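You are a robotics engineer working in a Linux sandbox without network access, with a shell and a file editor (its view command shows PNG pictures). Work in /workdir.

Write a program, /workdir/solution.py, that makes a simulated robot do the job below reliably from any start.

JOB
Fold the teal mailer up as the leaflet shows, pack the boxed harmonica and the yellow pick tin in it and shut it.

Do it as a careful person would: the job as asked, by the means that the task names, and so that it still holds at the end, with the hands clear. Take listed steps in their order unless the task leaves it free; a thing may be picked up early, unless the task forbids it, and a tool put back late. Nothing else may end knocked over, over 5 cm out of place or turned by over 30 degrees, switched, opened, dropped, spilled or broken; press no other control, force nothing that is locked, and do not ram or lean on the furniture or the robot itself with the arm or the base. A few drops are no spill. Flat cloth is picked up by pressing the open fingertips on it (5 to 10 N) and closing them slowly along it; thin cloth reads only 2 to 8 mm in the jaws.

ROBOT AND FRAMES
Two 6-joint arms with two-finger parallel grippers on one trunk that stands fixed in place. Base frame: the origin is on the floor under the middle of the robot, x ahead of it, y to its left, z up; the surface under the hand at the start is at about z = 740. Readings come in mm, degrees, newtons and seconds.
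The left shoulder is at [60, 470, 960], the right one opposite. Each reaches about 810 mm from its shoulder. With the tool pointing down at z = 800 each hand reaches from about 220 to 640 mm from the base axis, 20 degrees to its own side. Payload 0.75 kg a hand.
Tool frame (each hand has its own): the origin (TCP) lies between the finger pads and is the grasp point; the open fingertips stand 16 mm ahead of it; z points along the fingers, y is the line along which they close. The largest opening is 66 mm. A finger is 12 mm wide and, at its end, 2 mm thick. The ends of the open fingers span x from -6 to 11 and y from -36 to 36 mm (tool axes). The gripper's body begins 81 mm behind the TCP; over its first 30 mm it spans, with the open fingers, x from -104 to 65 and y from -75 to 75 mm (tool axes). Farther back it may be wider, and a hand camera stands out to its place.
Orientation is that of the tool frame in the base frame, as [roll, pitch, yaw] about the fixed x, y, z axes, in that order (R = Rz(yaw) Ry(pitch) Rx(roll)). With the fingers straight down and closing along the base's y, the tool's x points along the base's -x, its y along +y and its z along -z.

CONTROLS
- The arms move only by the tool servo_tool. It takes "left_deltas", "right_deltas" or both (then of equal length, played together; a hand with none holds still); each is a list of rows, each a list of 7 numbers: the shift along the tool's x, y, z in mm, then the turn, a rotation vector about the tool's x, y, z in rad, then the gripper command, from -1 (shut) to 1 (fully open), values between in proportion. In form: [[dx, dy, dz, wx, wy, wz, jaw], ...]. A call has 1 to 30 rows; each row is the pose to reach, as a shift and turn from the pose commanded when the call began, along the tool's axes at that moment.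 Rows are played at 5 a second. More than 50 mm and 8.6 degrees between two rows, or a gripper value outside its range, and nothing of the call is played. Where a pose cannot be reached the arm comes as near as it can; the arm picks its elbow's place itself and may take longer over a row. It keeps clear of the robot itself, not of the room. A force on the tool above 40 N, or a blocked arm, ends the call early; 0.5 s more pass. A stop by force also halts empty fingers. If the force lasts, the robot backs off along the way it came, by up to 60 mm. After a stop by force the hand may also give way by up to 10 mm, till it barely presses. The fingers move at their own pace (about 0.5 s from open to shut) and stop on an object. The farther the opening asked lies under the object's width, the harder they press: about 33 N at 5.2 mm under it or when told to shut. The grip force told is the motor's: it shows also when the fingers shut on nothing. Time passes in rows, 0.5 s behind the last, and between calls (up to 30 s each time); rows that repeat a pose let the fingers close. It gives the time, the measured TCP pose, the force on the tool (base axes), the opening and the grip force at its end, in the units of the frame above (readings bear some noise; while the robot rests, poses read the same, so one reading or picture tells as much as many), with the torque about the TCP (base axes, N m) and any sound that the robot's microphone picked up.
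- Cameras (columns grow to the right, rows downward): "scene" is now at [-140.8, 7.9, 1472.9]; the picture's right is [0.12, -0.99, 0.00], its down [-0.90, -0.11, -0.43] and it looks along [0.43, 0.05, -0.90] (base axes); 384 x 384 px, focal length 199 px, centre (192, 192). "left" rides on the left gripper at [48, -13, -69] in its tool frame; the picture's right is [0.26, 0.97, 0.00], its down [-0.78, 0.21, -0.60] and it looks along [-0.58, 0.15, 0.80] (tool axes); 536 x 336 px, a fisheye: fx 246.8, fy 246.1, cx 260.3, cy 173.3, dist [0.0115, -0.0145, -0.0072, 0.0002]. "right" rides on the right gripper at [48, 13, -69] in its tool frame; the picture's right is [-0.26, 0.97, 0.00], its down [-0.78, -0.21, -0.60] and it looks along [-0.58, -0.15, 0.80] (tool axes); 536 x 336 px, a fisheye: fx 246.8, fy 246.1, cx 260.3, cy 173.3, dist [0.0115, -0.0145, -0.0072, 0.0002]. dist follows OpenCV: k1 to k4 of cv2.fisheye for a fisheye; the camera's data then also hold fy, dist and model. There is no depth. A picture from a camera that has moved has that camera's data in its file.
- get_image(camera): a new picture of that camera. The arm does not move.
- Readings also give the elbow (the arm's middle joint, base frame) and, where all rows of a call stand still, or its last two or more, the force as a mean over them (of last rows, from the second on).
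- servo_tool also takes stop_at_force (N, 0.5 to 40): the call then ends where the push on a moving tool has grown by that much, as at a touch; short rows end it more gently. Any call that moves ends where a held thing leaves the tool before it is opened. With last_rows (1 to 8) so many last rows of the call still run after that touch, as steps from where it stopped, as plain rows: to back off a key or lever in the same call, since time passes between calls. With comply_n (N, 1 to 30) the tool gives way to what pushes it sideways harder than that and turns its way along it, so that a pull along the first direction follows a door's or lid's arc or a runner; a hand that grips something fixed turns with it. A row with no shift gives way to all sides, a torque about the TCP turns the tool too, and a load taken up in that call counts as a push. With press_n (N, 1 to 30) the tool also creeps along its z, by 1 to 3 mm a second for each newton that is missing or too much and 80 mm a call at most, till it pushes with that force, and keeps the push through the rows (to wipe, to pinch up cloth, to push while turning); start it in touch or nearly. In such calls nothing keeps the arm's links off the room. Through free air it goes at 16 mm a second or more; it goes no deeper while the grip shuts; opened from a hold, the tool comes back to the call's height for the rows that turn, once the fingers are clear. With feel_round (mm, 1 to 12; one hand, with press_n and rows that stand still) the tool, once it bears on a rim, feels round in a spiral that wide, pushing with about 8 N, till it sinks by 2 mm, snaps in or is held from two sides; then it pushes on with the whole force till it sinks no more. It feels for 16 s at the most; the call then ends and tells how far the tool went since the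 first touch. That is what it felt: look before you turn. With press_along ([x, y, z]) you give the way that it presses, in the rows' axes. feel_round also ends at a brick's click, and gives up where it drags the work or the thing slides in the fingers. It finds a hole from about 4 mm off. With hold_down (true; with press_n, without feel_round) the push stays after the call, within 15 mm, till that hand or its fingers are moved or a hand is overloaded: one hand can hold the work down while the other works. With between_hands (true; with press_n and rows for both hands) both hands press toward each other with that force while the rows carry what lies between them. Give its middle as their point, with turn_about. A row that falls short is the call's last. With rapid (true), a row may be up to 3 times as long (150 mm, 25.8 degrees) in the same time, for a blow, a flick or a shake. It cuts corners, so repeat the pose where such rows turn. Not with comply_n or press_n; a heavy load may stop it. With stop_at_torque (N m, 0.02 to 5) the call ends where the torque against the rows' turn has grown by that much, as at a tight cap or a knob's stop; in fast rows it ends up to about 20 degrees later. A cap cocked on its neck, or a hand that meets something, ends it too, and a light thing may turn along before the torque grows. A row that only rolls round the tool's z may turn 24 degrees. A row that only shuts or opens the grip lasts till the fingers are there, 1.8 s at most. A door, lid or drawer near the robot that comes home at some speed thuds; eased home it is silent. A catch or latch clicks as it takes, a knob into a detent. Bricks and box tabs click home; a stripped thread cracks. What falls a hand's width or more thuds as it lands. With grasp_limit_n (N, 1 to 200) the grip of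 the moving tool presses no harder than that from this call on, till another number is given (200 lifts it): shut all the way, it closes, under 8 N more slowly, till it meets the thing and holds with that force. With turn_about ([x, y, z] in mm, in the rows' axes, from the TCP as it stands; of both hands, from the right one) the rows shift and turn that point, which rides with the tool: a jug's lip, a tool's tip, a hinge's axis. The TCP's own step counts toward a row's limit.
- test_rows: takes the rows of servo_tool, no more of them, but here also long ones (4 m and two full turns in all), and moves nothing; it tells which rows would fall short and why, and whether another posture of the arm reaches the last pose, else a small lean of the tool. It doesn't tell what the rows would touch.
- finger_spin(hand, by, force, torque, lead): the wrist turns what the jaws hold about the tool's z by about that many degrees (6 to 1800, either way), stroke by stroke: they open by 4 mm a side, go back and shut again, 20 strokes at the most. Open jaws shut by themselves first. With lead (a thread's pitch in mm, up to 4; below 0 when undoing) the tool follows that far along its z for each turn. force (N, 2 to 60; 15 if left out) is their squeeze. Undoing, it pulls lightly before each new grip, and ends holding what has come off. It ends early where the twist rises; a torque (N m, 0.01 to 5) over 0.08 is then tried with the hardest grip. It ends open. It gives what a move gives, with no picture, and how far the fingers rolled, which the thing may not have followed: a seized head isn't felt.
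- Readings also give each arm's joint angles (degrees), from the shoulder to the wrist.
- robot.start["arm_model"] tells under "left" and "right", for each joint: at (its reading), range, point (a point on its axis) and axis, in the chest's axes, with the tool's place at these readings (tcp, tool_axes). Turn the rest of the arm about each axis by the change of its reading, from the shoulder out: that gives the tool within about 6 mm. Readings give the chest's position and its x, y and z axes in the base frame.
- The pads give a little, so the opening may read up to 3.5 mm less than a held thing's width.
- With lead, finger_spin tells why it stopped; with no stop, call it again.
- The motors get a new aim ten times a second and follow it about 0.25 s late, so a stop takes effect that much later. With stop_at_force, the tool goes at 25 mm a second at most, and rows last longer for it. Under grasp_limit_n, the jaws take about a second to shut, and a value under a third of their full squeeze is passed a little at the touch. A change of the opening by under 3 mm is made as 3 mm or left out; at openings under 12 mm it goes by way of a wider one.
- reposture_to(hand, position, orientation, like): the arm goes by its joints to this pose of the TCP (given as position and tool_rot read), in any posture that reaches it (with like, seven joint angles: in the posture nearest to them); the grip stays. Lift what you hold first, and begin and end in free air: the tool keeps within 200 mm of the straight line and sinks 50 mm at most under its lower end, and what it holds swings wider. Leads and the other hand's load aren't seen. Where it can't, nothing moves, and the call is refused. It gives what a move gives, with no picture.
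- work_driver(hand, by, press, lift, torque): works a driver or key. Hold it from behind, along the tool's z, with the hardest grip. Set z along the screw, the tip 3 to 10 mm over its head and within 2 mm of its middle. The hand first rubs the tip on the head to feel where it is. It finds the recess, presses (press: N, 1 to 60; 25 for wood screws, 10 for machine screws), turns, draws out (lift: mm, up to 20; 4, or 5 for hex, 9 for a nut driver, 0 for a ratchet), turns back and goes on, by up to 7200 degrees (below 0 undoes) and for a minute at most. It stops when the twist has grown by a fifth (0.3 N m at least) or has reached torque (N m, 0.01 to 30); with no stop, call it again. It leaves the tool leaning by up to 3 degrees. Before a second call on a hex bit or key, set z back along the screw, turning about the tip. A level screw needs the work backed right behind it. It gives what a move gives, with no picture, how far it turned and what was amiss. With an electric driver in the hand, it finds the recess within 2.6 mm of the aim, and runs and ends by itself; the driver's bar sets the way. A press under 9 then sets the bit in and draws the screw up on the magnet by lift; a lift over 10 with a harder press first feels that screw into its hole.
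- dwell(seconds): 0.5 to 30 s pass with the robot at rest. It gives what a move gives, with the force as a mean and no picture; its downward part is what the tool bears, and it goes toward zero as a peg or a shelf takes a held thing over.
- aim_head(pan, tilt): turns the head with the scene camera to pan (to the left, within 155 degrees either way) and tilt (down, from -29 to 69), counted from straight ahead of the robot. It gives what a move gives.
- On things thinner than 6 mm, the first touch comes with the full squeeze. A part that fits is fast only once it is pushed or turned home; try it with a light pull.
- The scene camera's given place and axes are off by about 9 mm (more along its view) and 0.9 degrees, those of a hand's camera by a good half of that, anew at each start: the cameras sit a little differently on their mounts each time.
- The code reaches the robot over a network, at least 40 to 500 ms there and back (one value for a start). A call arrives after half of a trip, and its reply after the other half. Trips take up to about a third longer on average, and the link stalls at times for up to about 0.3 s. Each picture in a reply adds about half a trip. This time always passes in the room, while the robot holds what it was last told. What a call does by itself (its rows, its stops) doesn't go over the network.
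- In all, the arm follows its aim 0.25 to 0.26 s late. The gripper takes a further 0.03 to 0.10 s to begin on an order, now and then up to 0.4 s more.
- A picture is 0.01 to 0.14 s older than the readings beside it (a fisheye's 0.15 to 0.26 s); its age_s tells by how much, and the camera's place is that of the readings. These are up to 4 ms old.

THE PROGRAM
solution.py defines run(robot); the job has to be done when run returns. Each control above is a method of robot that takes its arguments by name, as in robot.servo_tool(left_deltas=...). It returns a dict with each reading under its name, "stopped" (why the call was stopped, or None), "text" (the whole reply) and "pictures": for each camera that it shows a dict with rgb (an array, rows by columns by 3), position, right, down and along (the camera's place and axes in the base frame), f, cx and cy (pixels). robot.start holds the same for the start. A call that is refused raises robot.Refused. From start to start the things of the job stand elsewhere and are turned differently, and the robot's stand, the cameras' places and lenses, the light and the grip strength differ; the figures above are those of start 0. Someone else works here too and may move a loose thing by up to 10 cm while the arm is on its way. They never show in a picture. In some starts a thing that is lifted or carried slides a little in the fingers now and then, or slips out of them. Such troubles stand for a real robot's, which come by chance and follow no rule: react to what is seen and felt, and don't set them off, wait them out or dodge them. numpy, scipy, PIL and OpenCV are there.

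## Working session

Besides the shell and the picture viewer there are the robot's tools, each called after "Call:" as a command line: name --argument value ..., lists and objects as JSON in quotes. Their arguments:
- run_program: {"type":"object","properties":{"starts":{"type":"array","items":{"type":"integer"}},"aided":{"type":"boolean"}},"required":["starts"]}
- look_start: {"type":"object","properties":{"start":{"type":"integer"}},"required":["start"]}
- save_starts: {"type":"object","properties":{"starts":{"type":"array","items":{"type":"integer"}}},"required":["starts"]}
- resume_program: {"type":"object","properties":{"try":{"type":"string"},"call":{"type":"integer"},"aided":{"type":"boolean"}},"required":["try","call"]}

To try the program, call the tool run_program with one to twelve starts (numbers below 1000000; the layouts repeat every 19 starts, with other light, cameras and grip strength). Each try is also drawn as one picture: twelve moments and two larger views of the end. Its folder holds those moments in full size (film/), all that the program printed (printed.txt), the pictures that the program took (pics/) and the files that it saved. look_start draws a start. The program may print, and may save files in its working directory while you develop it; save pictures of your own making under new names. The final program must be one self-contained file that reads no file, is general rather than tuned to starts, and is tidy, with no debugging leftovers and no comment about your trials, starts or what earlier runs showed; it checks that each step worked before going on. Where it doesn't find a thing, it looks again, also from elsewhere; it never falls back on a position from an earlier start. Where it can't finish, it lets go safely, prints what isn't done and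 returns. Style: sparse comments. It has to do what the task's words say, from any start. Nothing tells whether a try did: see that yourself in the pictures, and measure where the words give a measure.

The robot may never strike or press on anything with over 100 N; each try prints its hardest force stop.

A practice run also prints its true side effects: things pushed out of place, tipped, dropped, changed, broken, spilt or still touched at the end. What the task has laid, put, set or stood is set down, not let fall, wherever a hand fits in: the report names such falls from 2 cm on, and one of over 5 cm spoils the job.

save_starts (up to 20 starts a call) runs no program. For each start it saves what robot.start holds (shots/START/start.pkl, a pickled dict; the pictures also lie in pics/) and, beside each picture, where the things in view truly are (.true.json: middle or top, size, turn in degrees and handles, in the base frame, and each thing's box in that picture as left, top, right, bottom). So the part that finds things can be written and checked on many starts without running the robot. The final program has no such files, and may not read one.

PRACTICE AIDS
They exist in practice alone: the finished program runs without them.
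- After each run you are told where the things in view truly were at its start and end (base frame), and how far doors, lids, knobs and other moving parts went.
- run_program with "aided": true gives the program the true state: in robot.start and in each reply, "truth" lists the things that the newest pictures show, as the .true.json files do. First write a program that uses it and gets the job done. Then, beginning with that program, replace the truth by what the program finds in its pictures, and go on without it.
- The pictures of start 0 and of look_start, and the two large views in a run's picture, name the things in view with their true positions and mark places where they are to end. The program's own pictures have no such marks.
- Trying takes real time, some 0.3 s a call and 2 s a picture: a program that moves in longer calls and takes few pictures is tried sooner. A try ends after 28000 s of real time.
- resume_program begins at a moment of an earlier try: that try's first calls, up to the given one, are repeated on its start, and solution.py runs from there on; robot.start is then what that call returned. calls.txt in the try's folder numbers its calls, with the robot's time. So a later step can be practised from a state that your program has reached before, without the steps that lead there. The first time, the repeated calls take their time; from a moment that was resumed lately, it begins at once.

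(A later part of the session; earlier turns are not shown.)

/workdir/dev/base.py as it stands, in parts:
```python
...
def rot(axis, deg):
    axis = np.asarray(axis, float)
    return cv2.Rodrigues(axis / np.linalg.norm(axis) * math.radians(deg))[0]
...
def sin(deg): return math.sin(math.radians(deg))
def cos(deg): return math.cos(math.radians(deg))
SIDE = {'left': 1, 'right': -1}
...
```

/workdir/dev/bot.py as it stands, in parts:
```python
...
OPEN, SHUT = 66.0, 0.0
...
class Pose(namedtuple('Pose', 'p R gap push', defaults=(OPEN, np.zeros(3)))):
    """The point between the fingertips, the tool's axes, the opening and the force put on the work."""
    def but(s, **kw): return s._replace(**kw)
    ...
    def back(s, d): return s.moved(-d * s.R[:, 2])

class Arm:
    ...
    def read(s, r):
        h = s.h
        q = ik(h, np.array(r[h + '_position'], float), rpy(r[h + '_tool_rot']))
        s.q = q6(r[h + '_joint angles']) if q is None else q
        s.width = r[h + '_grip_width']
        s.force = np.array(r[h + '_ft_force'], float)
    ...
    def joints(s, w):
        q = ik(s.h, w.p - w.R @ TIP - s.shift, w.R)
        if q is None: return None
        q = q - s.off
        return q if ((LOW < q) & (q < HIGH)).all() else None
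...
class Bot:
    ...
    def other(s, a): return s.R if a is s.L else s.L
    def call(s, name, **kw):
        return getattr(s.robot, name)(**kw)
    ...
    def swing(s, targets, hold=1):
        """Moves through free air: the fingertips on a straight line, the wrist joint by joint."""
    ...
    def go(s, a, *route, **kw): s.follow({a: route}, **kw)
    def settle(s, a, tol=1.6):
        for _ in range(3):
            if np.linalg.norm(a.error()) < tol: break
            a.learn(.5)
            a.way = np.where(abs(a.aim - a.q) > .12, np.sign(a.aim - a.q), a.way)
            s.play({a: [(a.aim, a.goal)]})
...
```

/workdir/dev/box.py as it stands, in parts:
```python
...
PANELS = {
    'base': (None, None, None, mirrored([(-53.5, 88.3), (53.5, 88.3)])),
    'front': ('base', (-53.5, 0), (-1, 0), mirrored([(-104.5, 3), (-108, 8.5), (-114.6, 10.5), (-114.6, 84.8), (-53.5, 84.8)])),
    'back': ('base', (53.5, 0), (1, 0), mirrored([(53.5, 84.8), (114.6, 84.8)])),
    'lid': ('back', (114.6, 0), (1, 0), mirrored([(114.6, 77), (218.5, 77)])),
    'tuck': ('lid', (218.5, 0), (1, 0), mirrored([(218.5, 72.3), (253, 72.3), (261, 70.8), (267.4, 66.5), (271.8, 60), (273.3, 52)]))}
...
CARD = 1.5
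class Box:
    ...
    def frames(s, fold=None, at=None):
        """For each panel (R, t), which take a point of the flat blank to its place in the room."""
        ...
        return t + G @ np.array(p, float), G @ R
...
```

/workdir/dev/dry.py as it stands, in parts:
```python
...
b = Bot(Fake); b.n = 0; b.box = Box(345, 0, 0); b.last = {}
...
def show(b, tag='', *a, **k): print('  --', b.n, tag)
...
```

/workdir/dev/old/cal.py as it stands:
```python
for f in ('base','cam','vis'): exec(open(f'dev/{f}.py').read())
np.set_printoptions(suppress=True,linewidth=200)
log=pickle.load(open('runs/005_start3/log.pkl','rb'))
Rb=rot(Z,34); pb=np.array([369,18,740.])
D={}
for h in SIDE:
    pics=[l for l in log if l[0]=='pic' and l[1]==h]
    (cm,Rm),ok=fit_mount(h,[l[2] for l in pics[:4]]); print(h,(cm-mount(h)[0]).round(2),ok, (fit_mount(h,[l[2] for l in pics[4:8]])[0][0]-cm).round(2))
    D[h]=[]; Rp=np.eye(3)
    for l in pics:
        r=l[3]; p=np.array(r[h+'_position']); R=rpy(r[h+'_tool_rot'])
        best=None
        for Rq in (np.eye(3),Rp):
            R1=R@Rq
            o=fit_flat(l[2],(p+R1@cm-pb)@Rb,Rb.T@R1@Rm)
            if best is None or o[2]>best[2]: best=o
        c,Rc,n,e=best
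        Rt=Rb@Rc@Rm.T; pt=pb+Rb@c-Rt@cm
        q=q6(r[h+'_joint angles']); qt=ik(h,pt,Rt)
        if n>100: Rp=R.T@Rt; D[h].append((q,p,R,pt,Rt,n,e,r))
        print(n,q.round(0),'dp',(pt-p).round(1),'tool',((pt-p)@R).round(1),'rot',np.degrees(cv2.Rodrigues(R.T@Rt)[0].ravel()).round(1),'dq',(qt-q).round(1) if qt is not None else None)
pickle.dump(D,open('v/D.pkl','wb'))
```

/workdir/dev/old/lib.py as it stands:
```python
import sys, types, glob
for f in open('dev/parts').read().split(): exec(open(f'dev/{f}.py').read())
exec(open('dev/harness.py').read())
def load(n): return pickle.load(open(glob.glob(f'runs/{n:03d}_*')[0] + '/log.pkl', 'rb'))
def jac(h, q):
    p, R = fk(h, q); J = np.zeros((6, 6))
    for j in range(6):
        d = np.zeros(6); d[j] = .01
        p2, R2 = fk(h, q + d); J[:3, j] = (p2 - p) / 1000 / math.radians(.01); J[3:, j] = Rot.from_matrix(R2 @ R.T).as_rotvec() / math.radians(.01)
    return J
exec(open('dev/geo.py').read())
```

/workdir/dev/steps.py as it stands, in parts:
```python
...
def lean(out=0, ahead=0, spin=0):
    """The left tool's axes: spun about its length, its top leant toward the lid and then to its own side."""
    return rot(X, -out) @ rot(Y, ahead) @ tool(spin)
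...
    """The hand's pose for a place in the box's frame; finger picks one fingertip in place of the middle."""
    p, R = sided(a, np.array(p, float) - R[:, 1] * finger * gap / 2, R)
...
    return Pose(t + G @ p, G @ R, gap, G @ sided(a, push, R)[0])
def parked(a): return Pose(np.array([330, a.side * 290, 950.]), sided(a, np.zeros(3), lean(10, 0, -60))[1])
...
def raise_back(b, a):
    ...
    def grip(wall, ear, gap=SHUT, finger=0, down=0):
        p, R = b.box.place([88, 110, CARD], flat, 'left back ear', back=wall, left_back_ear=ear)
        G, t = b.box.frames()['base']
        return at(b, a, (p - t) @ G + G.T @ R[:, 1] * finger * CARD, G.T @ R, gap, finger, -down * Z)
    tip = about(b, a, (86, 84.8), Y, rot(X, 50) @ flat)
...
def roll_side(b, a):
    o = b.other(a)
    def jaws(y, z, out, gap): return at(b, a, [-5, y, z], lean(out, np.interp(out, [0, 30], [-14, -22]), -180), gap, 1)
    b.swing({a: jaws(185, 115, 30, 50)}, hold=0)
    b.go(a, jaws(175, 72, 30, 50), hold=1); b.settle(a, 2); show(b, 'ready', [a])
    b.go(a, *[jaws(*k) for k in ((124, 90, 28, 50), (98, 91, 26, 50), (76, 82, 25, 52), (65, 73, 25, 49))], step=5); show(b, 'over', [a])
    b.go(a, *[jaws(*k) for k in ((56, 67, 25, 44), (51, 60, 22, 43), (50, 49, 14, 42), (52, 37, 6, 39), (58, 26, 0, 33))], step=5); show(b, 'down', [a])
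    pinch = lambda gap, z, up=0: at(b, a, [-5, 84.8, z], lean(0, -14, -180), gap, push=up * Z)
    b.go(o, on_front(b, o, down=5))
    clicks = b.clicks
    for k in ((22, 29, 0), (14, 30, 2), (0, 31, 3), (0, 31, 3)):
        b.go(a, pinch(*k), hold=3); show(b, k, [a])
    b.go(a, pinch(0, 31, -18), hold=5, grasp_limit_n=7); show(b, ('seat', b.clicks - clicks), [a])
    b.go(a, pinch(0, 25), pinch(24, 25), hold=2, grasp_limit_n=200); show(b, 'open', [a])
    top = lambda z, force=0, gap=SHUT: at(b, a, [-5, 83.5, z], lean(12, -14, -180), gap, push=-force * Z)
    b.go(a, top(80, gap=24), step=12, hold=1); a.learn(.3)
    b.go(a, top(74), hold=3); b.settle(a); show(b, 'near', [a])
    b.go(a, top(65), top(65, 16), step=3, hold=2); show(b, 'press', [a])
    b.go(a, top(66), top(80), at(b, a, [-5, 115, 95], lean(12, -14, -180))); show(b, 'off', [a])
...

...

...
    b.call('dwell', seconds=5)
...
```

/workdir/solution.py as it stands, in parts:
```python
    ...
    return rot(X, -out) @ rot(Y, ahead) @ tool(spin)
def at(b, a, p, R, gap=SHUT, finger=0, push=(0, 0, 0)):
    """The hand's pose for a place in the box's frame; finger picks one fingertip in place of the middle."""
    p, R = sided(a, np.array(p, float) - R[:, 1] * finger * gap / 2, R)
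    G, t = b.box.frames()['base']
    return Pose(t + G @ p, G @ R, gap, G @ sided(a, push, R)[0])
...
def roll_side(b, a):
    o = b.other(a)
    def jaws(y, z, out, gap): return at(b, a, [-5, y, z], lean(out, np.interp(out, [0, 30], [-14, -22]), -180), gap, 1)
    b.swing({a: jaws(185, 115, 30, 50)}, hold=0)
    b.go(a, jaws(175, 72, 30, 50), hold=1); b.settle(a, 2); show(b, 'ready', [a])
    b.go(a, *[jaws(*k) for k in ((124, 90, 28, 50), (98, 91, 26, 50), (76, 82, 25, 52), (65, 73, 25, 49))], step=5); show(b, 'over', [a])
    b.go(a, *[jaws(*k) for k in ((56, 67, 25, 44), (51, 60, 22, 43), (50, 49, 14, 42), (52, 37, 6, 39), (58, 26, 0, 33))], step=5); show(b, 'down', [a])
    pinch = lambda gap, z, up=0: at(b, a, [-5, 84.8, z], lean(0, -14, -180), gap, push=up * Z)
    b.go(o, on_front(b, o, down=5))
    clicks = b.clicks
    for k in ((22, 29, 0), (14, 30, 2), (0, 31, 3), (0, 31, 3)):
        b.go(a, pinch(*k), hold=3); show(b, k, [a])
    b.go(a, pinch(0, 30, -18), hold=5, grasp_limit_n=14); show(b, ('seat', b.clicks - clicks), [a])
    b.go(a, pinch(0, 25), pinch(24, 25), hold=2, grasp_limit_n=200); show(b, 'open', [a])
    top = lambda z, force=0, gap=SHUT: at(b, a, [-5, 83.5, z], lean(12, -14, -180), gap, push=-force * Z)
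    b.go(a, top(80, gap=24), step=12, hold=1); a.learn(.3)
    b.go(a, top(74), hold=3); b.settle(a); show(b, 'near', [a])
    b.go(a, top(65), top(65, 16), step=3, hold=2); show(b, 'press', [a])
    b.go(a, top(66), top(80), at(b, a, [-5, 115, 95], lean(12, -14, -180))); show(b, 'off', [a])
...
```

```bash
cd /workdir && python3 - <<'E'
s=open('dev/steps.py').read()
s=s.replace('''def at(b, a, p, R, gap=SHUT, finger=0, push=(0, 0, 0)):''','''def at(b, a, p, R, gap=SHUT, finger=0, push=(0, 0, 0), frame=None):''')
s=s.replace('''    G, t = b.box.frames()['base']
    return Pose(t + G @ p''','''    G, t = frame or b.box.frames()['base']
    return Pose(t + G @ p''')
s=s.replace("b.go(a, pinch(0, 30, -18), hold=5, grasp_limit_n=14)","b.go(a, pinch(0, 31, -18), hold=5, grasp_limit_n=7)")
s+='''
def fold_tuck(b, a, out=75, spin=-90):
    """Leans the lid back, which makes room for packing, and bends the tuck flap."""
    def grip(lid, tuck, gap=SHUT): return at(b, a, [0, 54, 30], lean(out, 0, spin), gap, frame=b.box.upright('tuck', lid=lid, tuck=tuck))
    w = grip(b.box.fold['lid'], 0, 40)
    b.swing({a: w.back(60)}, hold=0)
    b.go(a, w.back(30), hold=1); b.settle(a, 2)
    b.go(a, w, step=12); b.go(a, w.but(gap=SHUT), hold=3); show(b, 'grip', [a])
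    for k in ((-15, 20), (-29, 50), (-29, 80), (-29, 108)):
        b.go(a, grip(*k), turn=4, hold=1); show(b, k, [a, b.other(a)])
    b.call('dwell', seconds=2)
    b.go(a, grip(-24, 85), grip(-15, 60), turn=4, hold=1); show(b, 'back', [a])
    b.go(a, grip(-15, 60, 24), hold=2)
    b.go(a, grip(-15, 60, 24).back(60), step=15); show(b, 'away', [a])
    b.box.fold.update(lid=-15, tuck=60)

def fold_wing(b, a, out=55, spin=-90):
    """The front finger sweeps the wing round while the rear one backs the lid."""
    def tip(deg, r=38, squeeze=0):
        x, y = [0, 77] + r * np.array([-sin(deg), cos(deg)]) + 4 * np.array([cos(deg), sin(deg)])
        return at(b, a, [x, y, 62], lean(out, 0, spin), max(3 - x - squeeze, 0), -np.sign(-spin), frame=b.box.upright('lid'))
    b.swing({a: tip(-25).back(60)}, hold=0)
    b.go(a, tip(-25).back(25), hold=1); b.settle(a, 2)
    b.go(a, tip(-25), step=12)
    for lo, hi in ((-25, 45), (45, 90), (90, 125), (125, 155)):
        b.go(a, *map(tip, np.linspace(lo, hi, 6)[1:]), step=6, hold=1); show(b, hi, [a, b.other(a)])
    b.go(a, tip(160, squeeze=5), hold=2); show(b, 'squeeze', [a]); print(b.last.get(a.h + '_grip_force'))
    b.call('dwell', seconds=5)
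    b.go(a, *map(tip, range(150, 69, -10)), step=8)
    b.go(a, tip(70).back(60)); show(b, 'away', [a])
    b.box.fold[a.h + ' wing'] = 94
'''
open('dev/steps.py','w').write(s)
s=open('dev/box.py').read()
s+='''    def upright(s, name, **fold):
        """A frame on the panel's crease whose axes are the box's while the panel stands upright."""
        G, t = s.frames(fold)[name]
        return G @ rot(Y, 90), t + G @ [*PANELS[name][1], CARD]
'''
open('dev/box.py','w').write(s)
E
cat > /tmp/pre.py <<'E'
def walls():
    for h in SIDE:
        for k in ('front ear','back ear','outer','top','inner'): b.box.fold[f'{h} {k}']=90
    b.box.fold.update(front=90,back=88.5)
def put(a,w): a.goal=w; a.aim=a.q=a.joints(w)
E
python3 dev/dry.py '
exec(open("/tmp/pre.py").read()); walls()
a,o=b.L,b.R
for bx in ((392,-38,18),(380,0,0),(380,0,-15),(360,0,0)):
  b.box.at=np.array(bx,float)
  for spin in (-90,90):
    res=[]
    for out in (45,55,65,75,90):
        P=[(at(b,a,[0,54,30],lean(out,0,spin),3,frame=b.box.upright("tuck",lid=l,tuck=t)),dict(lid=l,tuck=t)) for l,t in ((0,0),(-15,20),(-29,50),(-29,80),(-29,108),(-15,60))]
        Q=np.array([a.joints(w) if a.joints(w) is not None else np.zeros(6) for w,_ in P])
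        res.append((out,score(a,P,{"tuck":-9},on_front(b,o)[:3]),int(abs(np.diff(Q,axis=0)).max())))
    print(bx,spin,res)
'
```

```text
(392, -38, 18) -90 [(45, (16.0, 'f-/lid'), 155), (55, (5.5, 'joint'), 262), (65, (-99, 'ik'), 294), (75, (6.0, 'joint'), 313), (90, (-99, 'ik'), 158)]
(392, -38, 18) 90 [(45, (15.1, 'joint'), 213), (55, (2.1, 'joint'), 268), (65, (-99, 'ik'), 166), (75, (7.5, 'f+/left wing'), 44), (90, (-6.5, 'f+/left wing'), 34)]
(380, 0, 0) -90 [(45, (-99, 'ik'), 247), (55, (-99, 'ik'), 283), (65, (-99, 'ik'), 303), (75, (-99, 'ik'), 315), (90, (-99, 'ik'), 326)]
(380, 0, 0) 90 [(45, (-99, 'ik'), 147), (55, (15.5, 'joint'), 74), (65, (15.2, 'f+/left wing'), 55), (75, (7.5, 'f+/left wing'), 44), (90, (-6.5, 'f+/left wing'), 34)]
(380, 0, -15) -90 [(45, (-99, 'ik'), 276), (55, (-99, 'ik'), 294), (65, (-99, 'ik'), 307), (75, (-99, 'ik'), 143), (90, (-99, 'ik'), 153)]
(380, 0, -15) 90 [(45, (17.7, 'f+/lid'), 82), (55, (17.5, 'f+/lid'), 63), (65, (15.2, 'f+/left wing'), 51), (75, (7.5, 'f+/left wing'), 42), (90, (-6.5, 'f+/left wing'), 33)]
(360, 0, 0) -90 [(45, (-99, 'ik'), 242), (55, (4.8, 'joint'), 282), (65, (3.1, 'joint'), 303), (75, (2.7, 'joint'), 316), (90, (-0.2, 'f-/left wing'), 326)]
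(360, 0, 0) 90 [(45, (-99, 'ik'), 154), (55, (11.0, 'joint'), 75), (65, (15.2, 'f+/left wing'), 55), (75, (7.5, 'f+/left wing'), 44), (90, (-6.5, 'f+/left wing'), 34)]
```

```bash
cd /workdir/dev; cat parts; wc -l *.py; cat base.py cam.py bot.py
```

```text
base cam vis bot box cal steps
   48 base.py
  163 bot.py
   42 box.py
   66 cal.py
   23 cam.py
   35 dry.py
   27 e1.py
    9 e2.py
   25 fitsag.py
   88 geo.py
   72 harness.py
   25 lib.py
   21 mk.py
   17 mont.py
   23 opt.py
  227 steps.py
   16 top.py
   88 vis.py
 1015 total
import math, pickle, re
from collections import namedtuple
import numpy as np
import cv2
from scipy.spatial.transform import Rotation as Rot

def rpy(a): return Rot.from_euler('xyz', a, degrees=True).as_matrix()
def rot(axis, deg):
    axis = np.asarray(axis, float)
    return cv2.Rodrigues(axis / np.linalg.norm(axis) * math.radians(deg))[0]
X, Y, Z = np.eye(3)
DOWN = np.diag([-1.0, 1.0, -1.0])
def tool(yaw=0, pitch=0, roll=0):
    return rot(Z, yaw) @ rot(Y, pitch) @ rot(X, roll) @ DOWN
def rotvec(R): return Rot.from_matrix(R).as_rotvec()
def ang(Ra, Rb): return math.degrees(np.linalg.norm(rotvec(Ra.T @ Rb)))
def sin(deg): return math.sin(math.radians(deg))
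def cos(deg): return math.cos(math.radians(deg))
SIDE = {'left': 1, 'right': -1}
TOOL0 = np.array([[0, 0, 1.0], [0, 1, 0], [-1, 0, 0]])
def fk(h, q, full=False):
    s = SIDE[h]
    R1 = rot(Z, -s * q[0]) @ rot(Y, q[1])
    sh = np.array([60, 470 * s, 960.0])
    el = sh + R1 @ [59.55, 0, 300]
    R3 = R1 @ rot(Y, q[2] - 90)
    wr = el + 300 * R3[:, 0]
    R = R3 @ rot(X, -s * q[3]) @ rot(Y, q[4]) @ rot(X, -s * q[5]) @ TOOL0
    p = wr + 199.7 * R[:, 2]
    return (p, R, el, wr) if full else (p, R)
def ik(h, p, R):
    s = SIDE[h]
    w = np.asarray(p, float) - 199.7 * R[:, 2] - [60, 470 * s, 960.0]
    yaw = math.degrees(math.atan2(w[1], w[0]))
    r, d, L = math.hypot(w[0], w[1]), np.linalg.norm(w), math.hypot(59.55, 300)
    c = (d * d - L * L - 300 ** 2) / (2 * L * 300)
    if c > 1: return None
    e = math.acos(c)
    a = math.degrees(math.atan2(r, w[2]) - math.atan2(300 * math.sin(e), L + 300 * math.cos(e)))
    off = math.degrees(math.atan2(59.55, 300))
    q1, q2 = a - off, math.degrees(e) + off
    M = (rot(Z, yaw) @ rot(Y, q1 + q2 - 90)).T @ R @ TOOL0.T
    q4 = math.degrees(math.acos(np.clip(M[0, 0], -1, 1)))
    q3 = math.degrees(math.atan2(M[1, 0], -M[2, 0]))
    q5 = math.degrees(math.atan2(M[0, 1], M[0, 2]))
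    return np.array([-s * yaw, q1, q2, -s * q3, q4, -s * q5])
def q6(q): return np.array([q[0], q[1], q[3], q[4], q[5], q[6]], float)


def cam_of(pic):
    return np.array(pic['position'], float), np.array([pic['right'], pic['down'], pic['along']], float).T
def project(pic, P):
    """P in the camera's axes -> pixels"""
    P = np.asarray(P, float)
    if 'dist' not in pic:
        return np.stack([pic['cx'] + pic['f'] * P[..., 0] / P[..., 2], pic['cy'] + pic['f'] * P[..., 1] / P[..., 2]], -1)
    r = np.hypot(P[..., 0], P[..., 1]) + 1e-9
    t = np.arctan2(r, P[..., 2]); k = pic['dist']; t2 = np.minimum(t * t, 2.2)
    d = t * (1 + t2 * (k[0] + t2 * (k[1] + t2 * (k[2] + t2 * k[3])))) / r
    return np.stack([pic['cx'] + pic['f'] * d * P[..., 0], pic['cy'] + pic['fy'] * d * P[..., 1]], -1)
def rays(pic, uv):
    uv = np.asarray(uv, float)
    a = (uv[..., 0] - pic['cx']) / pic['f']; b = (uv[..., 1] - pic['cy']) / pic.get('fy', pic['f'])
    if 'dist' not in pic:
        v = np.stack([a, b, np.ones_like(a)], -1)
        return v / np.linalg.norm(v, axis=-1, keepdims=True)
    d = np.hypot(a, b) + 1e-9; t = d.copy(); k = pic['dist']
    for _ in range(8):
        t2 = np.minimum(t * t, 2.2)
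        t = d / (1 + t2 * (k[0] + t2 * (k[1] + t2 * (k[2] + t2 * k[3]))))
    return np.stack([np.sin(t) * a / d, np.sin(t) * b / d, np.cos(t)], -1)

TABLE = 740.0
TIP = np.array([3.6, 0, 15.7])
SLACK = np.array([[.32, .85, .45, .14, .11, .22], [.32, .5, .55, .25, .11, .3]])
STIFF = np.array([1.3, 3.5, 4.4, .75, 2.0, .2])
LOW, HIGH = np.array([-170, -100, 22, -171, 4, -172]), np.array([170, 68, 176, 171, 123, 172])
OPEN, SHUT = 66.0, 0.0
class Trouble(Exception): pass

class Pose(namedtuple('Pose', 'p R gap push', defaults=(OPEN, np.zeros(3)))):
    """The point between the fingertips, the tool's axes, the opening and the force put on the work."""
    def but(s, **kw): return s._replace(**kw)
    def moved(s, d): return s._replace(p=s.p + d)
    def back(s, d): return s.moved(-d * s.R[:, 2])

class Arm:
    lost = False
    def __init__(s, h, r):
        s.h, s.side = h, SIDE[h]
        s.off, s.shift = np.zeros(6), np.zeros(3)
        p, R = np.array(r[h + '_position'], float), rpy(r[h + '_tool_rot'])
        c, C = cam_of(r['pictures'][h])
        s.told = ((c - p) @ R, R.T @ C)
        s.mount = mount(h)
        s.read(r)
        s.aim, s.way, s.slack = s.q, np.ones(6), SLACK.copy()
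        s.wish = s.q + s.give(s.q, np.zeros(3))
        s.cmd = [fk(h, s.wish)[0], rpy(90 * np.round(np.array(r[h + '_tool_rot']) / 90))]
        s.goal = Pose(*s.pose())
    def read(s, r):
        h = s.h
        q = ik(h, np.array(r[h + '_position'], float), rpy(r[h + '_tool_rot']))
        s.q = q6(r[h + '_joint angles']) if q is None else q
        s.width = r[h + '_grip_width']
        s.force = np.array(r[h + '_ft_force'], float)
    def pose(s, q=None):
        p, R = fk(s.h, (s.q if q is None else q) + s.off)
        return p + s.shift + R @ TIP, R
    def error(s): return s.pose()[0] - s.goal.p
    def joints(s, w):
        q = ik(s.h, w.p - w.R @ TIP - s.shift, w.R)
        if q is None: return None
        q = q - s.off
        return q if ((LOW < q) & (q < HIGH)).all() else None
    def ease(s, *poses):
        """How many degrees the joints keep from their limits over these poses."""
        Q = [s.joints(w) for w in poses]
        return -1 if any(q is None for q in Q) else min(np.minimum(q - LOW, (HIGH - q) * [1, 3, 1, 1, 1, 1]).min() for q in Q)
    def carry(s, q, p, gap):
        """Keeps the wrist joints of q and brings the fingertips as near to p as the arm can."""
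        for _ in range(3):
            now = s.pose(q)[0]
            J = np.array([s.pose(q + e)[0] - now for e in np.eye(6)[:3]])
            q = np.clip(q + np.r_[np.linalg.solve(J @ J.T + .3 * np.eye(3), J @ (p - now)), 0, 0, 0], LOW, HIGH)
        return q, Pose(*s.pose(q), gap)
    def give(s, q, push):
        """How far the soft joints yield to the arm's weight and to a push on the work."""
        def work(q):
            p, R, elbow, wrist = fk(s.h, q, True)
            return 3 * p[2] + 4.5 * wrist[2] + 4 * elbow[2] + push @ (p + R @ TIP)
        return (np.array([work(q + .01 * e) for e in np.eye(6)]) - work(q)) / math.radians(10) / STIFF
    def lead(s, q, w):
        """The command that brings the joints to q against their give and friction."""
        s.aim, s.goal = q, w
        wish = q + s.give(q, w.push)
        moves = abs(wish - s.wish) > .03
        s.way = np.where(moves, np.sign(wish - s.wish), s.way)
        s.wish = np.where(moves, wish, s.wish)
        return *fk(s.h, wish + np.where(s.way > 0, s.slack[1], -s.slack[0])), w.gap
    def relax(s):
        """After a stop the robot commands each arm to just bear its own weight."""
        s.cmd, s.lost = list(fk(s.h, s.q + s.give(s.q, 0 * Z) + (s.slack[1] - s.slack[0]) / 2)), True
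    def learn(s, gain):
        """Adapts the friction, or after a stop the command itself, to where the arm came to rest in free air."""
        if s.lost or np.linalg.norm(s.error()) > 7:
            s.cmd, s.lost = list(fk(s.h, s.wish + np.where(s.way > 0, s.slack[1], -s.slack[0]) + s.q - s.aim)), False
            return
        k = (s.way > 0).astype(int), np.arange(6)
        s.slack[k] = np.clip(s.slack[k] + gain * np.clip((s.aim - s.q) * s.way, -.6, .6), SLACK[k] - .4, SLACK[k] + .5)
    def camera(s, q=None):
        p, R = s.pose(q)
        return p + R @ (s.mount[0] - TIP), R @ s.mount[1]

class Bot:
    clicks = 0
    def __init__(s, robot):
        s.robot = robot
        s.arms = {h: Arm(h, robot.start) for h in SIDE}
        s.L, s.R = s.arms['left'], s.arms['right']
    def other(s, a): return s.R if a is s.L else s.L
    def call(s, name, **kw):
        return getattr(s.robot, name)(**kw)
    def play(s, paths, **kw):
        """paths: for each arm, rows of joint angles and the pose that they stand for."""
        i = 0
        while i < len(next(iter(paths.values()))):
            args = {}
            for a, path in paths.items():
                p0, R0 = a.cmd
                rows = [a.lead(q, w) for q, w in path[i:i + 30]]
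                args[a.h + '_deltas'] = [np.r_[(p - p0) @ R0, rotvec(R0.T @ R), gap / 33 - 1].tolist() for p, R, gap in rows]
                a.cmd = list(rows[-1][:2])
            r = s.call('servo_tool', **args, **kw)
            for a in s.arms.values(): a.read(r)
            stop = r['stopped']
            s.clicks += r['text'].count('click')
            if not stop:
                i += 30
                continue
            for a in s.arms.values(): a.relax()
            row = re.search(r'row (\d+)', stop)
            # Card that slides off a finger counts as a lost grip; the readings of the jaws tell a real one.
            if row and 'left the tool' in stop:
                i += max(1, int(row[1]) - 1)
                continue
            for a in paths: a.aim, a.goal = a.q, Pose(*a.pose(), a.goal.gap)
            raise Trouble(stop)
    def swing(s, targets, hold=1):
        """Moves through free air: the fingertips on a straight line, the wrist joint by joint."""
        T = {a: a.joints(w) for a, w in targets.items()}
        if any(q is None for q in T.values()): raise Trouble('a pose is out of reach')
        n = max(max(np.linalg.norm(w.p - a.goal.p) / 30, abs(T[a] - a.aim)[3:].sum() / 7, ang(w.R, a.goal.R) / 6) for a, w in targets.items())
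        for n in range(math.ceil(n + 1e-3), 300, 2):
            paths = {a: [a.carry(q, p, w.gap) for q, p in zip(np.linspace(a.aim, T[a], n + 1), np.linspace(a.pose(a.aim)[0], w.p, n + 1))]
                     for a, w in targets.items()}
            if all(ang(u.R, v.R) < 6.8 for P in paths.values() for (_, u), (_, v) in zip(P, P[1:])): break
        s.play({a: path[1:] + path[-1:] * hold for a, path in paths.items()})
        if hold:
            for a in T: a.learn(.25)
    def follow(s, routes, step=25, turn=5, hold=0, **kw):
        """routes: for each arm, an equal number of poses to pass on straight lines."""
        at = {a: a.goal for a in routes}
        paths = {a: [] for a in routes}
        for legs in zip(*routes.values()):
            n = math.ceil(max(max(np.linalg.norm(w.p - at[a].p) / step, ang(at[a].R, w.R) / turn, np.linalg.norm(w.push - at[a].push) / 4, 1) for a, w in zip(routes, legs)) - 1e-6)
            for a, w in zip(routes, legs):
                u, at[a] = at[a], w
                for t in np.arange(1, n + 1) / n:
                    v = Pose(u.p + t * (w.p - u.p), u.R @ rodr(t * rotvec(u.R.T @ w.R)), u.gap + t * (w.gap - u.gap), u.push + t * (w.push - u.push))
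                    q = a.joints(v)
                    if q is None: raise Trouble(f'the {a.h} hand cannot reach {v.p.round()}')
                    paths[a].append((q, v))
        s.play({a: path + path[-1:] * hold for a, path in paths.items()}, **kw)
    def go(s, a, *route, **kw): s.follow({a: route}, **kw)
    def settle(s, a, tol=1.6):
        for _ in range(3):
            if np.linalg.norm(a.error()) < tol: break
            a.learn(.5)
            a.way = np.where(abs(a.aim - a.q) > .12, np.sign(a.aim - a.q), a.way)
            s.play({a: [(a.aim, a.goal)]})
    def insist(s, a, way, rows=4):
        """Pushes along way as hard as it takes to bring the fingertips to their goal."""
        soft = (a.pose(a.aim + a.give(a.aim, way) - a.give(a.aim, 0 * way))[0] - a.pose(a.aim)[0]) @ way
        for _ in range(3):
            more = np.clip(-.8 * a.error() @ way / soft, -1, 2.5)
            s.go(a, a.goal.but(push=a.goal.push + more * way), hold=rows)
    def look(s, a):
        pic = s.call('get_image', camera=a.h)['pictures'][a.h]
        c, R = cam_of(pic)
        R = R @ a.told[1].T
        q = ik(a.h, c - R @ a.told[0], Rot.from_matrix(R).as_matrix())
        pic['q'] = a.q if q is None else q
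        return pic
```

```bash
cd /workdir/dev; cat vis.py box.py cal.py
```

```text
from scipy.optimize import least_squares
from scipy.ndimage import map_coordinates

def sample(img, uv):
    return map_coordinates(img, [uv[..., 1], uv[..., 0]], order=1, mode='nearest')
def rodr(v): return cv2.Rodrigues(np.asarray(v, float))[0]
def normals(pic, c, R, P, T, O):
    uv = project(pic, (P - c) @ R)
    t = project(pic, (P + .1 * T - c) @ R) - uv
    o = project(pic, (P + .1 * O - c) @ R) - uv
    n = np.stack([t[:, 1], -t[:, 0]], 1)
    n /= np.linalg.norm(n, axis=1)[:, None] + 1e-12
    return uv, n * np.where((n * o).sum(1) < 0, -1, 1)[:, None]

def mount(h):
    s = SIDE[h]
    r = np.array([0.256 * s, 0.9667, 0]); a = np.array([-0.5768, 0.1528 * s, 0.8025])
    r /= np.linalg.norm(r); a -= r * (a @ r); a /= np.linalg.norm(a)
    return np.array([48, -13 * s, -69.]), np.array([r, np.cross(a, r), a]).T
def finger_edges(w):
    P, T, O = [], [], []
    for s in (1, -1):
        y = w / 2
        for k in np.linspace(2, 50, 17): P.append([-1.23 - .365 * k, s * (y + .102 * k), 15.7 - k]); T.append([-.365, s * .102, -1]); O.append(-X)
        for k in np.linspace(2, 30, 15): P.append([8.5 + .204 * k, s * (y + 2.25 + .426 * k), 15.7 - k]); T.append([.204, s * .426, -1]); O.append(X)
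        for k in np.linspace(.7, 6.6, 8): P.append([k, s * y, 15.7]); T.append(X); O.append(Z)
    return np.array(P), np.array(T), np.array(O)
def fit_mount(h, pics, w=66):
    c0, R0 = mount(h); pic = pics[0]
    P, T, O = finger_edges(w)
    V = np.mean([p['rgb'].max(2).astype(np.float32) for p in pics], 0)
    L = np.log(cv2.GaussianBlur(V, (0, 0), 1) + 20); V = cv2.GaussianBlur(V, (0, 0), .7)
    n = normals(pic, c0, R0, P, T, O)[1][::2]
    a = np.arange(-14, 14.1, 1.)
    g = np.stack(np.meshgrid(a, a, a), -1).reshape(-1, 1, 3)
    uv = project(pic, (P[::2] - c0 - g) @ R0)
    sc = np.clip(sample(L, uv + 2.5 * n) - sample(L, uv - 2.5 * n), -.3, .5).mean(1)
    x = np.r_[g[sc.argmax(), 0], 0, 0, 0]
    pose = lambda x: (c0 + x[:3], rodr(x[3:] / 400) @ R0)
    for rng in (6, 3, 2):
        uv, n = normals(pic, *pose(x), P, T, O)
        s = np.arange(-rng - 1, rng + 1.01, .2)
        v = sample(V, uv[:, None] + n[:, None] * s[None, :, None])
        g = v[:, 10:] - v[:, :-10]; k = g.argmax(1); ok = (g.max(1) > 12) & (k > 0) & (k < g.shape[1] - 1)
        t = uv + n * s[5:-5][k][:, None]
        def res(x):
            c, R = pose(x)
            return np.r_[((project(pic, (P - c) @ R) - t) * n).sum(1) * ok, x * [.05, .05, .05, .2, .2, .2]]
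        x = least_squares(res, x, loss='cauchy', f_scale=.5).x
    return pose(x), np.mean(ok & (abs(res(x)[:len(P)]) < 1))

OUTLINE = [[(-114.7, 12), (-114.7, 84)], [(-113, 87), (-111.5, 110), (-98, 134), (-61, 134)], [(-55, 137), (-55, 148)],
           [(-51.5, 152), (-48, 216), (-38, 216)], [(-18, 216), (18, 216)], [(38, 216), (48, 216), (51.5, 152)], [(55, 148), (55, 137)],
           [(61, 134), (98, 134), (111.5, 110), (112.5, 94)], [(124, 96), (131, 106), (140, 114.5), (150, 121.7), (162, 129), (194, 129), (211.5, 80)],
           [(222, 72.3), (253, 72.3), (261, 70.8), (267.4, 66.5), (271.8, 60), (273.3, 52), (273.3, 0)]]
def outline(ds=4):
    P, T = [], []
    for line in OUTLINE:
        for a, b in zip(np.array(line), np.array(line)[1:]):
            L = np.linalg.norm(b - a); n = max(1, int(L / ds))
            for k in range(n):
                p = a + (b - a) * (k + .5) / n; t = (b - a) / L
                P += [[p[0], p[1], 3], [p[0], -p[1], 3]]; T += [[t[0], t[1], 0], [-t[0], t[1], 0]]
    return np.array(P), np.array(T), np.cross(Z, T)
def tealness(rgb):
    f = cv2.GaussianBlur(rgb.astype(np.float32), (0, 0), 0.7)
    return ((f[..., 1] + f[..., 2]) / 2 - f[..., 0]) / (f.sum(2) + 40)
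def fit_flat(pic, c, R, sched=(45, 30, 20, 12, 8, 5, 4, 3), keep=None):
    P, T, O = outline()
    if keep is not None:
        k = keep(P); P, T, O = P[k], T[k], O[k]
    G = tealness(pic['rgb'])
    for w in sched:
        Q = P.copy(); Q[((c - P) * O).sum(1) > 0, 2] = 1.5
        uv, n = normals(pic, c, R, Q, T, O)
        s = np.arange(-w - 3, w + 3.01, .25)
        S = uv[:, None] + n[:, None] * s[None, :, None]
        v = sample(G, S) * ((S >= 0) & (S <= [535, 335])).all(-1)
        g = (v[:, 8:-16] - v[:, 16:-8]) * ((v[:, :-24] > 0.05) & (v[:, 24:] < -0.05))
        ok = g.max(1) > 0.04
        t = uv + n * s[12:-12][g.argmax(1)][:, None]
        if ok.sum() < 20: return c, R, 0, None
        def res(x): return ((project(pic, (Q[ok] - c - x[:3]) @ (rodr(x[3:] / 300) @ R)) - t[ok]) * n[ok]).sum(1)
        x = least_squares(lambda x: np.r_[res(x), x * 0.1], np.zeros(6), loss='soft_l1', f_scale=max(w / 8, .5)).x
        e = res(x); c = c + x[:3]; R = rodr(x[3:] / 300) @ R
    good = abs(e) < 1.2
    return c, R, good.sum(), (Q[ok][good], t[ok][good], n[ok][good], np.median(abs(e)))

def mirrored(half): return half + [(x, -y) for x, y in half[::-1]]
# name: parent, point of the crease, way from the crease into the panel, outline on the flat blank
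PANELS = {
    'base': (None, None, None, mirrored([(-53.5, 88.3), (53.5, 88.3)])),
    'front': ('base', (-53.5, 0), (-1, 0), mirrored([(-104.5, 3), (-108, 8.5), (-114.6, 10.5), (-114.6, 84.8), (-53.5, 84.8)])),
    'back': ('base', (53.5, 0), (1, 0), mirrored([(53.5, 84.8), (114.6, 84.8)])),
    'lid': ('back', (114.6, 0), (1, 0), mirrored([(114.6, 77), (218.5, 77)])),
    'tuck': ('lid', (218.5, 0), (1, 0), mirrored([(218.5, 72.3), (253, 72.3), (261, 70.8), (267.4, 66.5), (271.8, 60), (273.3, 52)]))}
for h, s in SIDE.items():
    ear = [(57, 84.8), (61, 134), (98, 134), (111.5, 110), (113, 84.8)]
    for name, parent, y, line in (
            ('front ear', 'front', 84.8, [(-x, y) for x, y in ear[::-1]]), ('back ear', 'back', 84.8, ear),
            ('outer', 'base', 88.3, [(-55, 88.3), (-55, 149.2), (55, 149.2), (55, 88.3)]),
            ('top', h + ' outer', 149.2, [(-52, 149.2), (-51.5, 156.3), (51.5, 156.3), (52, 149.2)]),
            ('inner', h + ' top', 156.3, [(-51.5, 156.3), (-48, 216), (48, 216), (51.5, 156.3)]),
            ('wing', 'lid', 77, [(118, 77), (120, 87), (124, 96), (131, 106), (140, 114.5), (150, 121.7), (162, 129), (194, 129), (211.5, 80), (212, 77)])):
        PANELS[f'{h} {name}'] = (parent, (0, s * y), (0, s), [(x, s * y) for x, y in line[::s]])
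CARD = 1.5

class Box:
    def __init__(s, x, y, yaw):
        s.at = np.array([x, y, yaw], float)
        s.fold = dict.fromkeys(list(PANELS)[1:], 0.0)
    def frames(s, fold=None, at=None):
        """For each panel (R, t), which take a point of the flat blank to its place in the room."""
        x, y, yaw = s.at if at is None else at
        fold = {**s.fold, **(fold or {})}
        F = {'base': (rot(Z, yaw), np.array([x, y, TABLE]))}
        for name, (parent, p, d, _) in PANELS.items():
            if parent:
                R, t = F[parent]
                G, p = rot([d[1], -d[0], 0], fold[name]), np.array([*p, CARD])
                F[name] = R @ G, t + R @ (p - G @ p)
        return F
    def place(s, p, R=np.eye(3), on='base', **fold):
        G, t = s.frames({k.replace('_', ' '): v for k, v in fold.items()})[on]
        return t + G @ np.array(p, float), G @ R
    def upright(s, name, **fold):
        """A frame on the panel's crease whose axes are the box's while the panel stands upright."""
        G, t = s.frames(fold)[name]
        return G @ rot(Y, 90), t + G @ [*PANELS[name][1], CARD]

def planar(x, y, yaw): return np.array([x, y, TABLE]), rot(Z, yaw)
def match_blank(pic, c, R, yaws, cell=4):
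    xs, ys = np.arange(-100, 860, cell), np.arange(-480, 480, cell)
    G = np.stack([*np.meshgrid(xs, ys, indexing='ij'), np.full((len(xs), len(ys)), TABLE + 2)], -1)
    P = (G - c) @ R
    uv = project(pic, P)
    H, W = pic['rgb'].shape[:2]
    t = sample(tealness(pic['rgb']), uv) * ((uv >= 0) & (uv <= [W - 1, H - 1])).all(-1) * (P[..., 2] > .3 * np.linalg.norm(P, axis=-1))
    seen = (1.0 * (t > .06) - (t < -.06)).astype(np.float32)
    half = np.concatenate(OUTLINE); poly = np.concatenate([half, half[::-1] * [1, -1]])
    n, best = 310 // cell, (-1, 0, 0, 0)
    for yaw in yaws:
        m = np.zeros((2 * n + 1, 2 * n + 1), np.uint8)
        cv2.fillPoly(m, [np.round((poly @ rot(Z, yaw)[:2, :2].T / cell + n)[:, ::-1] * 16).astype(np.int32)], 1, shift=4)
        k = (2.0 * m - cv2.dilate(m, np.ones((17, 17)))).astype(np.float32)
        sc = cv2.filter2D(seen, -1, k, borderType=cv2.BORDER_CONSTANT) / abs(k).sum()
        i, j = np.unravel_index(sc.argmax(), sc.shape)
        best = max(best, (sc[i, j], xs[i], ys[j], yaw))
    return best[0], np.array(best[1:], float)

def pointing(d, spin):
    d = np.array(d, float); d /= np.linalg.norm(d)
    ax = np.cross(-Z, d)
    return (rot(ax, math.degrees(math.acos(-d[2]))) if np.linalg.norm(ax) > 1e-6 else np.eye(3)) @ tool(spin)

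VIEWS = [((-40, 170, 190), (0, 0), -50), ((10, 110, 110), (.1, -.25), -130), ((20, 30, 120), (.3, -.7), -170), ((0, 40, 130), (.2, -.6), 0),
         ((-60, 60, 110), (-.35, -.35), 10), ((60, 170, 100), (-.2, .15), -70), ((-30, -10, 110), (0, -.4), -90)]
def calibrate(b):
    pic = b.robot.start['pictures']['scene']
    score, box = match_blank(pic, *cam_of(pic), range(-180, 180, 3))
    print('scene', score, box)
    shots = []
    for a in (b.L, b.R):
        o = b.R if a is b.L else b.L
        b.swing({o: Pose(np.array([350, o.side * 320, 980.]), tool(-o.side * 50))}, hold=0)
        pics = []
        for p, d, spin in VIEWS:
            p = np.array([np.clip(box[0] + 30, 340, 370) + p[0], .5 * box[1] + a.side * p[1], TABLE + p[2]])
            R = pointing([d[0], a.side * d[1], -1], a.side * spin)
            while a.joints(Pose(p, R)) is None: p[1] += 5 * a.side
            b.swing({a: Pose(p, R)}, hold=2)
            pics.append(b.look(a))
        a.mount, ok = fit_mount(a.h, pics)
        print(a.h, 'mount', ok, (a.mount[0] - mount(a.h)[0]).round(1))
        shots += [(a, p) for p in pics]
    data = []
    for a, pic in shots:
        c, R = a.camera(pic['q'])
        pb, Rb = planar(*match_blank(pic, c, R, box[2] + np.arange(-12, 13, 3))[1])
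        c, R, n, e = fit_flat(pic, (c - pb) @ Rb, Rb.T @ R, sched=(30, 20, 12, 8, 5, 4, 3))
        print(a.h, n, e and round(e[3], 2))
        if n > 80: data.append((a, pic, *e[:3]))
    def res(v):
        pb, Rb = planar(*v[:3])
        for a, x in zip((b.L, b.R), v[3:].reshape(2, 9)): a.off, a.shift = x[:6], x[6:]
        out = [v[3:] * .5]
        for a, pic, Q, t, n in data:
            c, R = a.camera(pic['q'])
            out.append(((project(pic, (Q @ Rb.T + pb - c) @ R) - t) * n).sum(1))
        return np.concatenate(out)
    v = least_squares(res, np.r_[box, np.zeros(18)]).x
    v = least_squares(res, v, loss='soft_l1').x
    print('cal', np.median(abs(res(v))), v.round(2))
    b.box = Box(*v[:3])
    for a in b.arms.values(): a.goal = Pose(*a.pose(a.aim))
```

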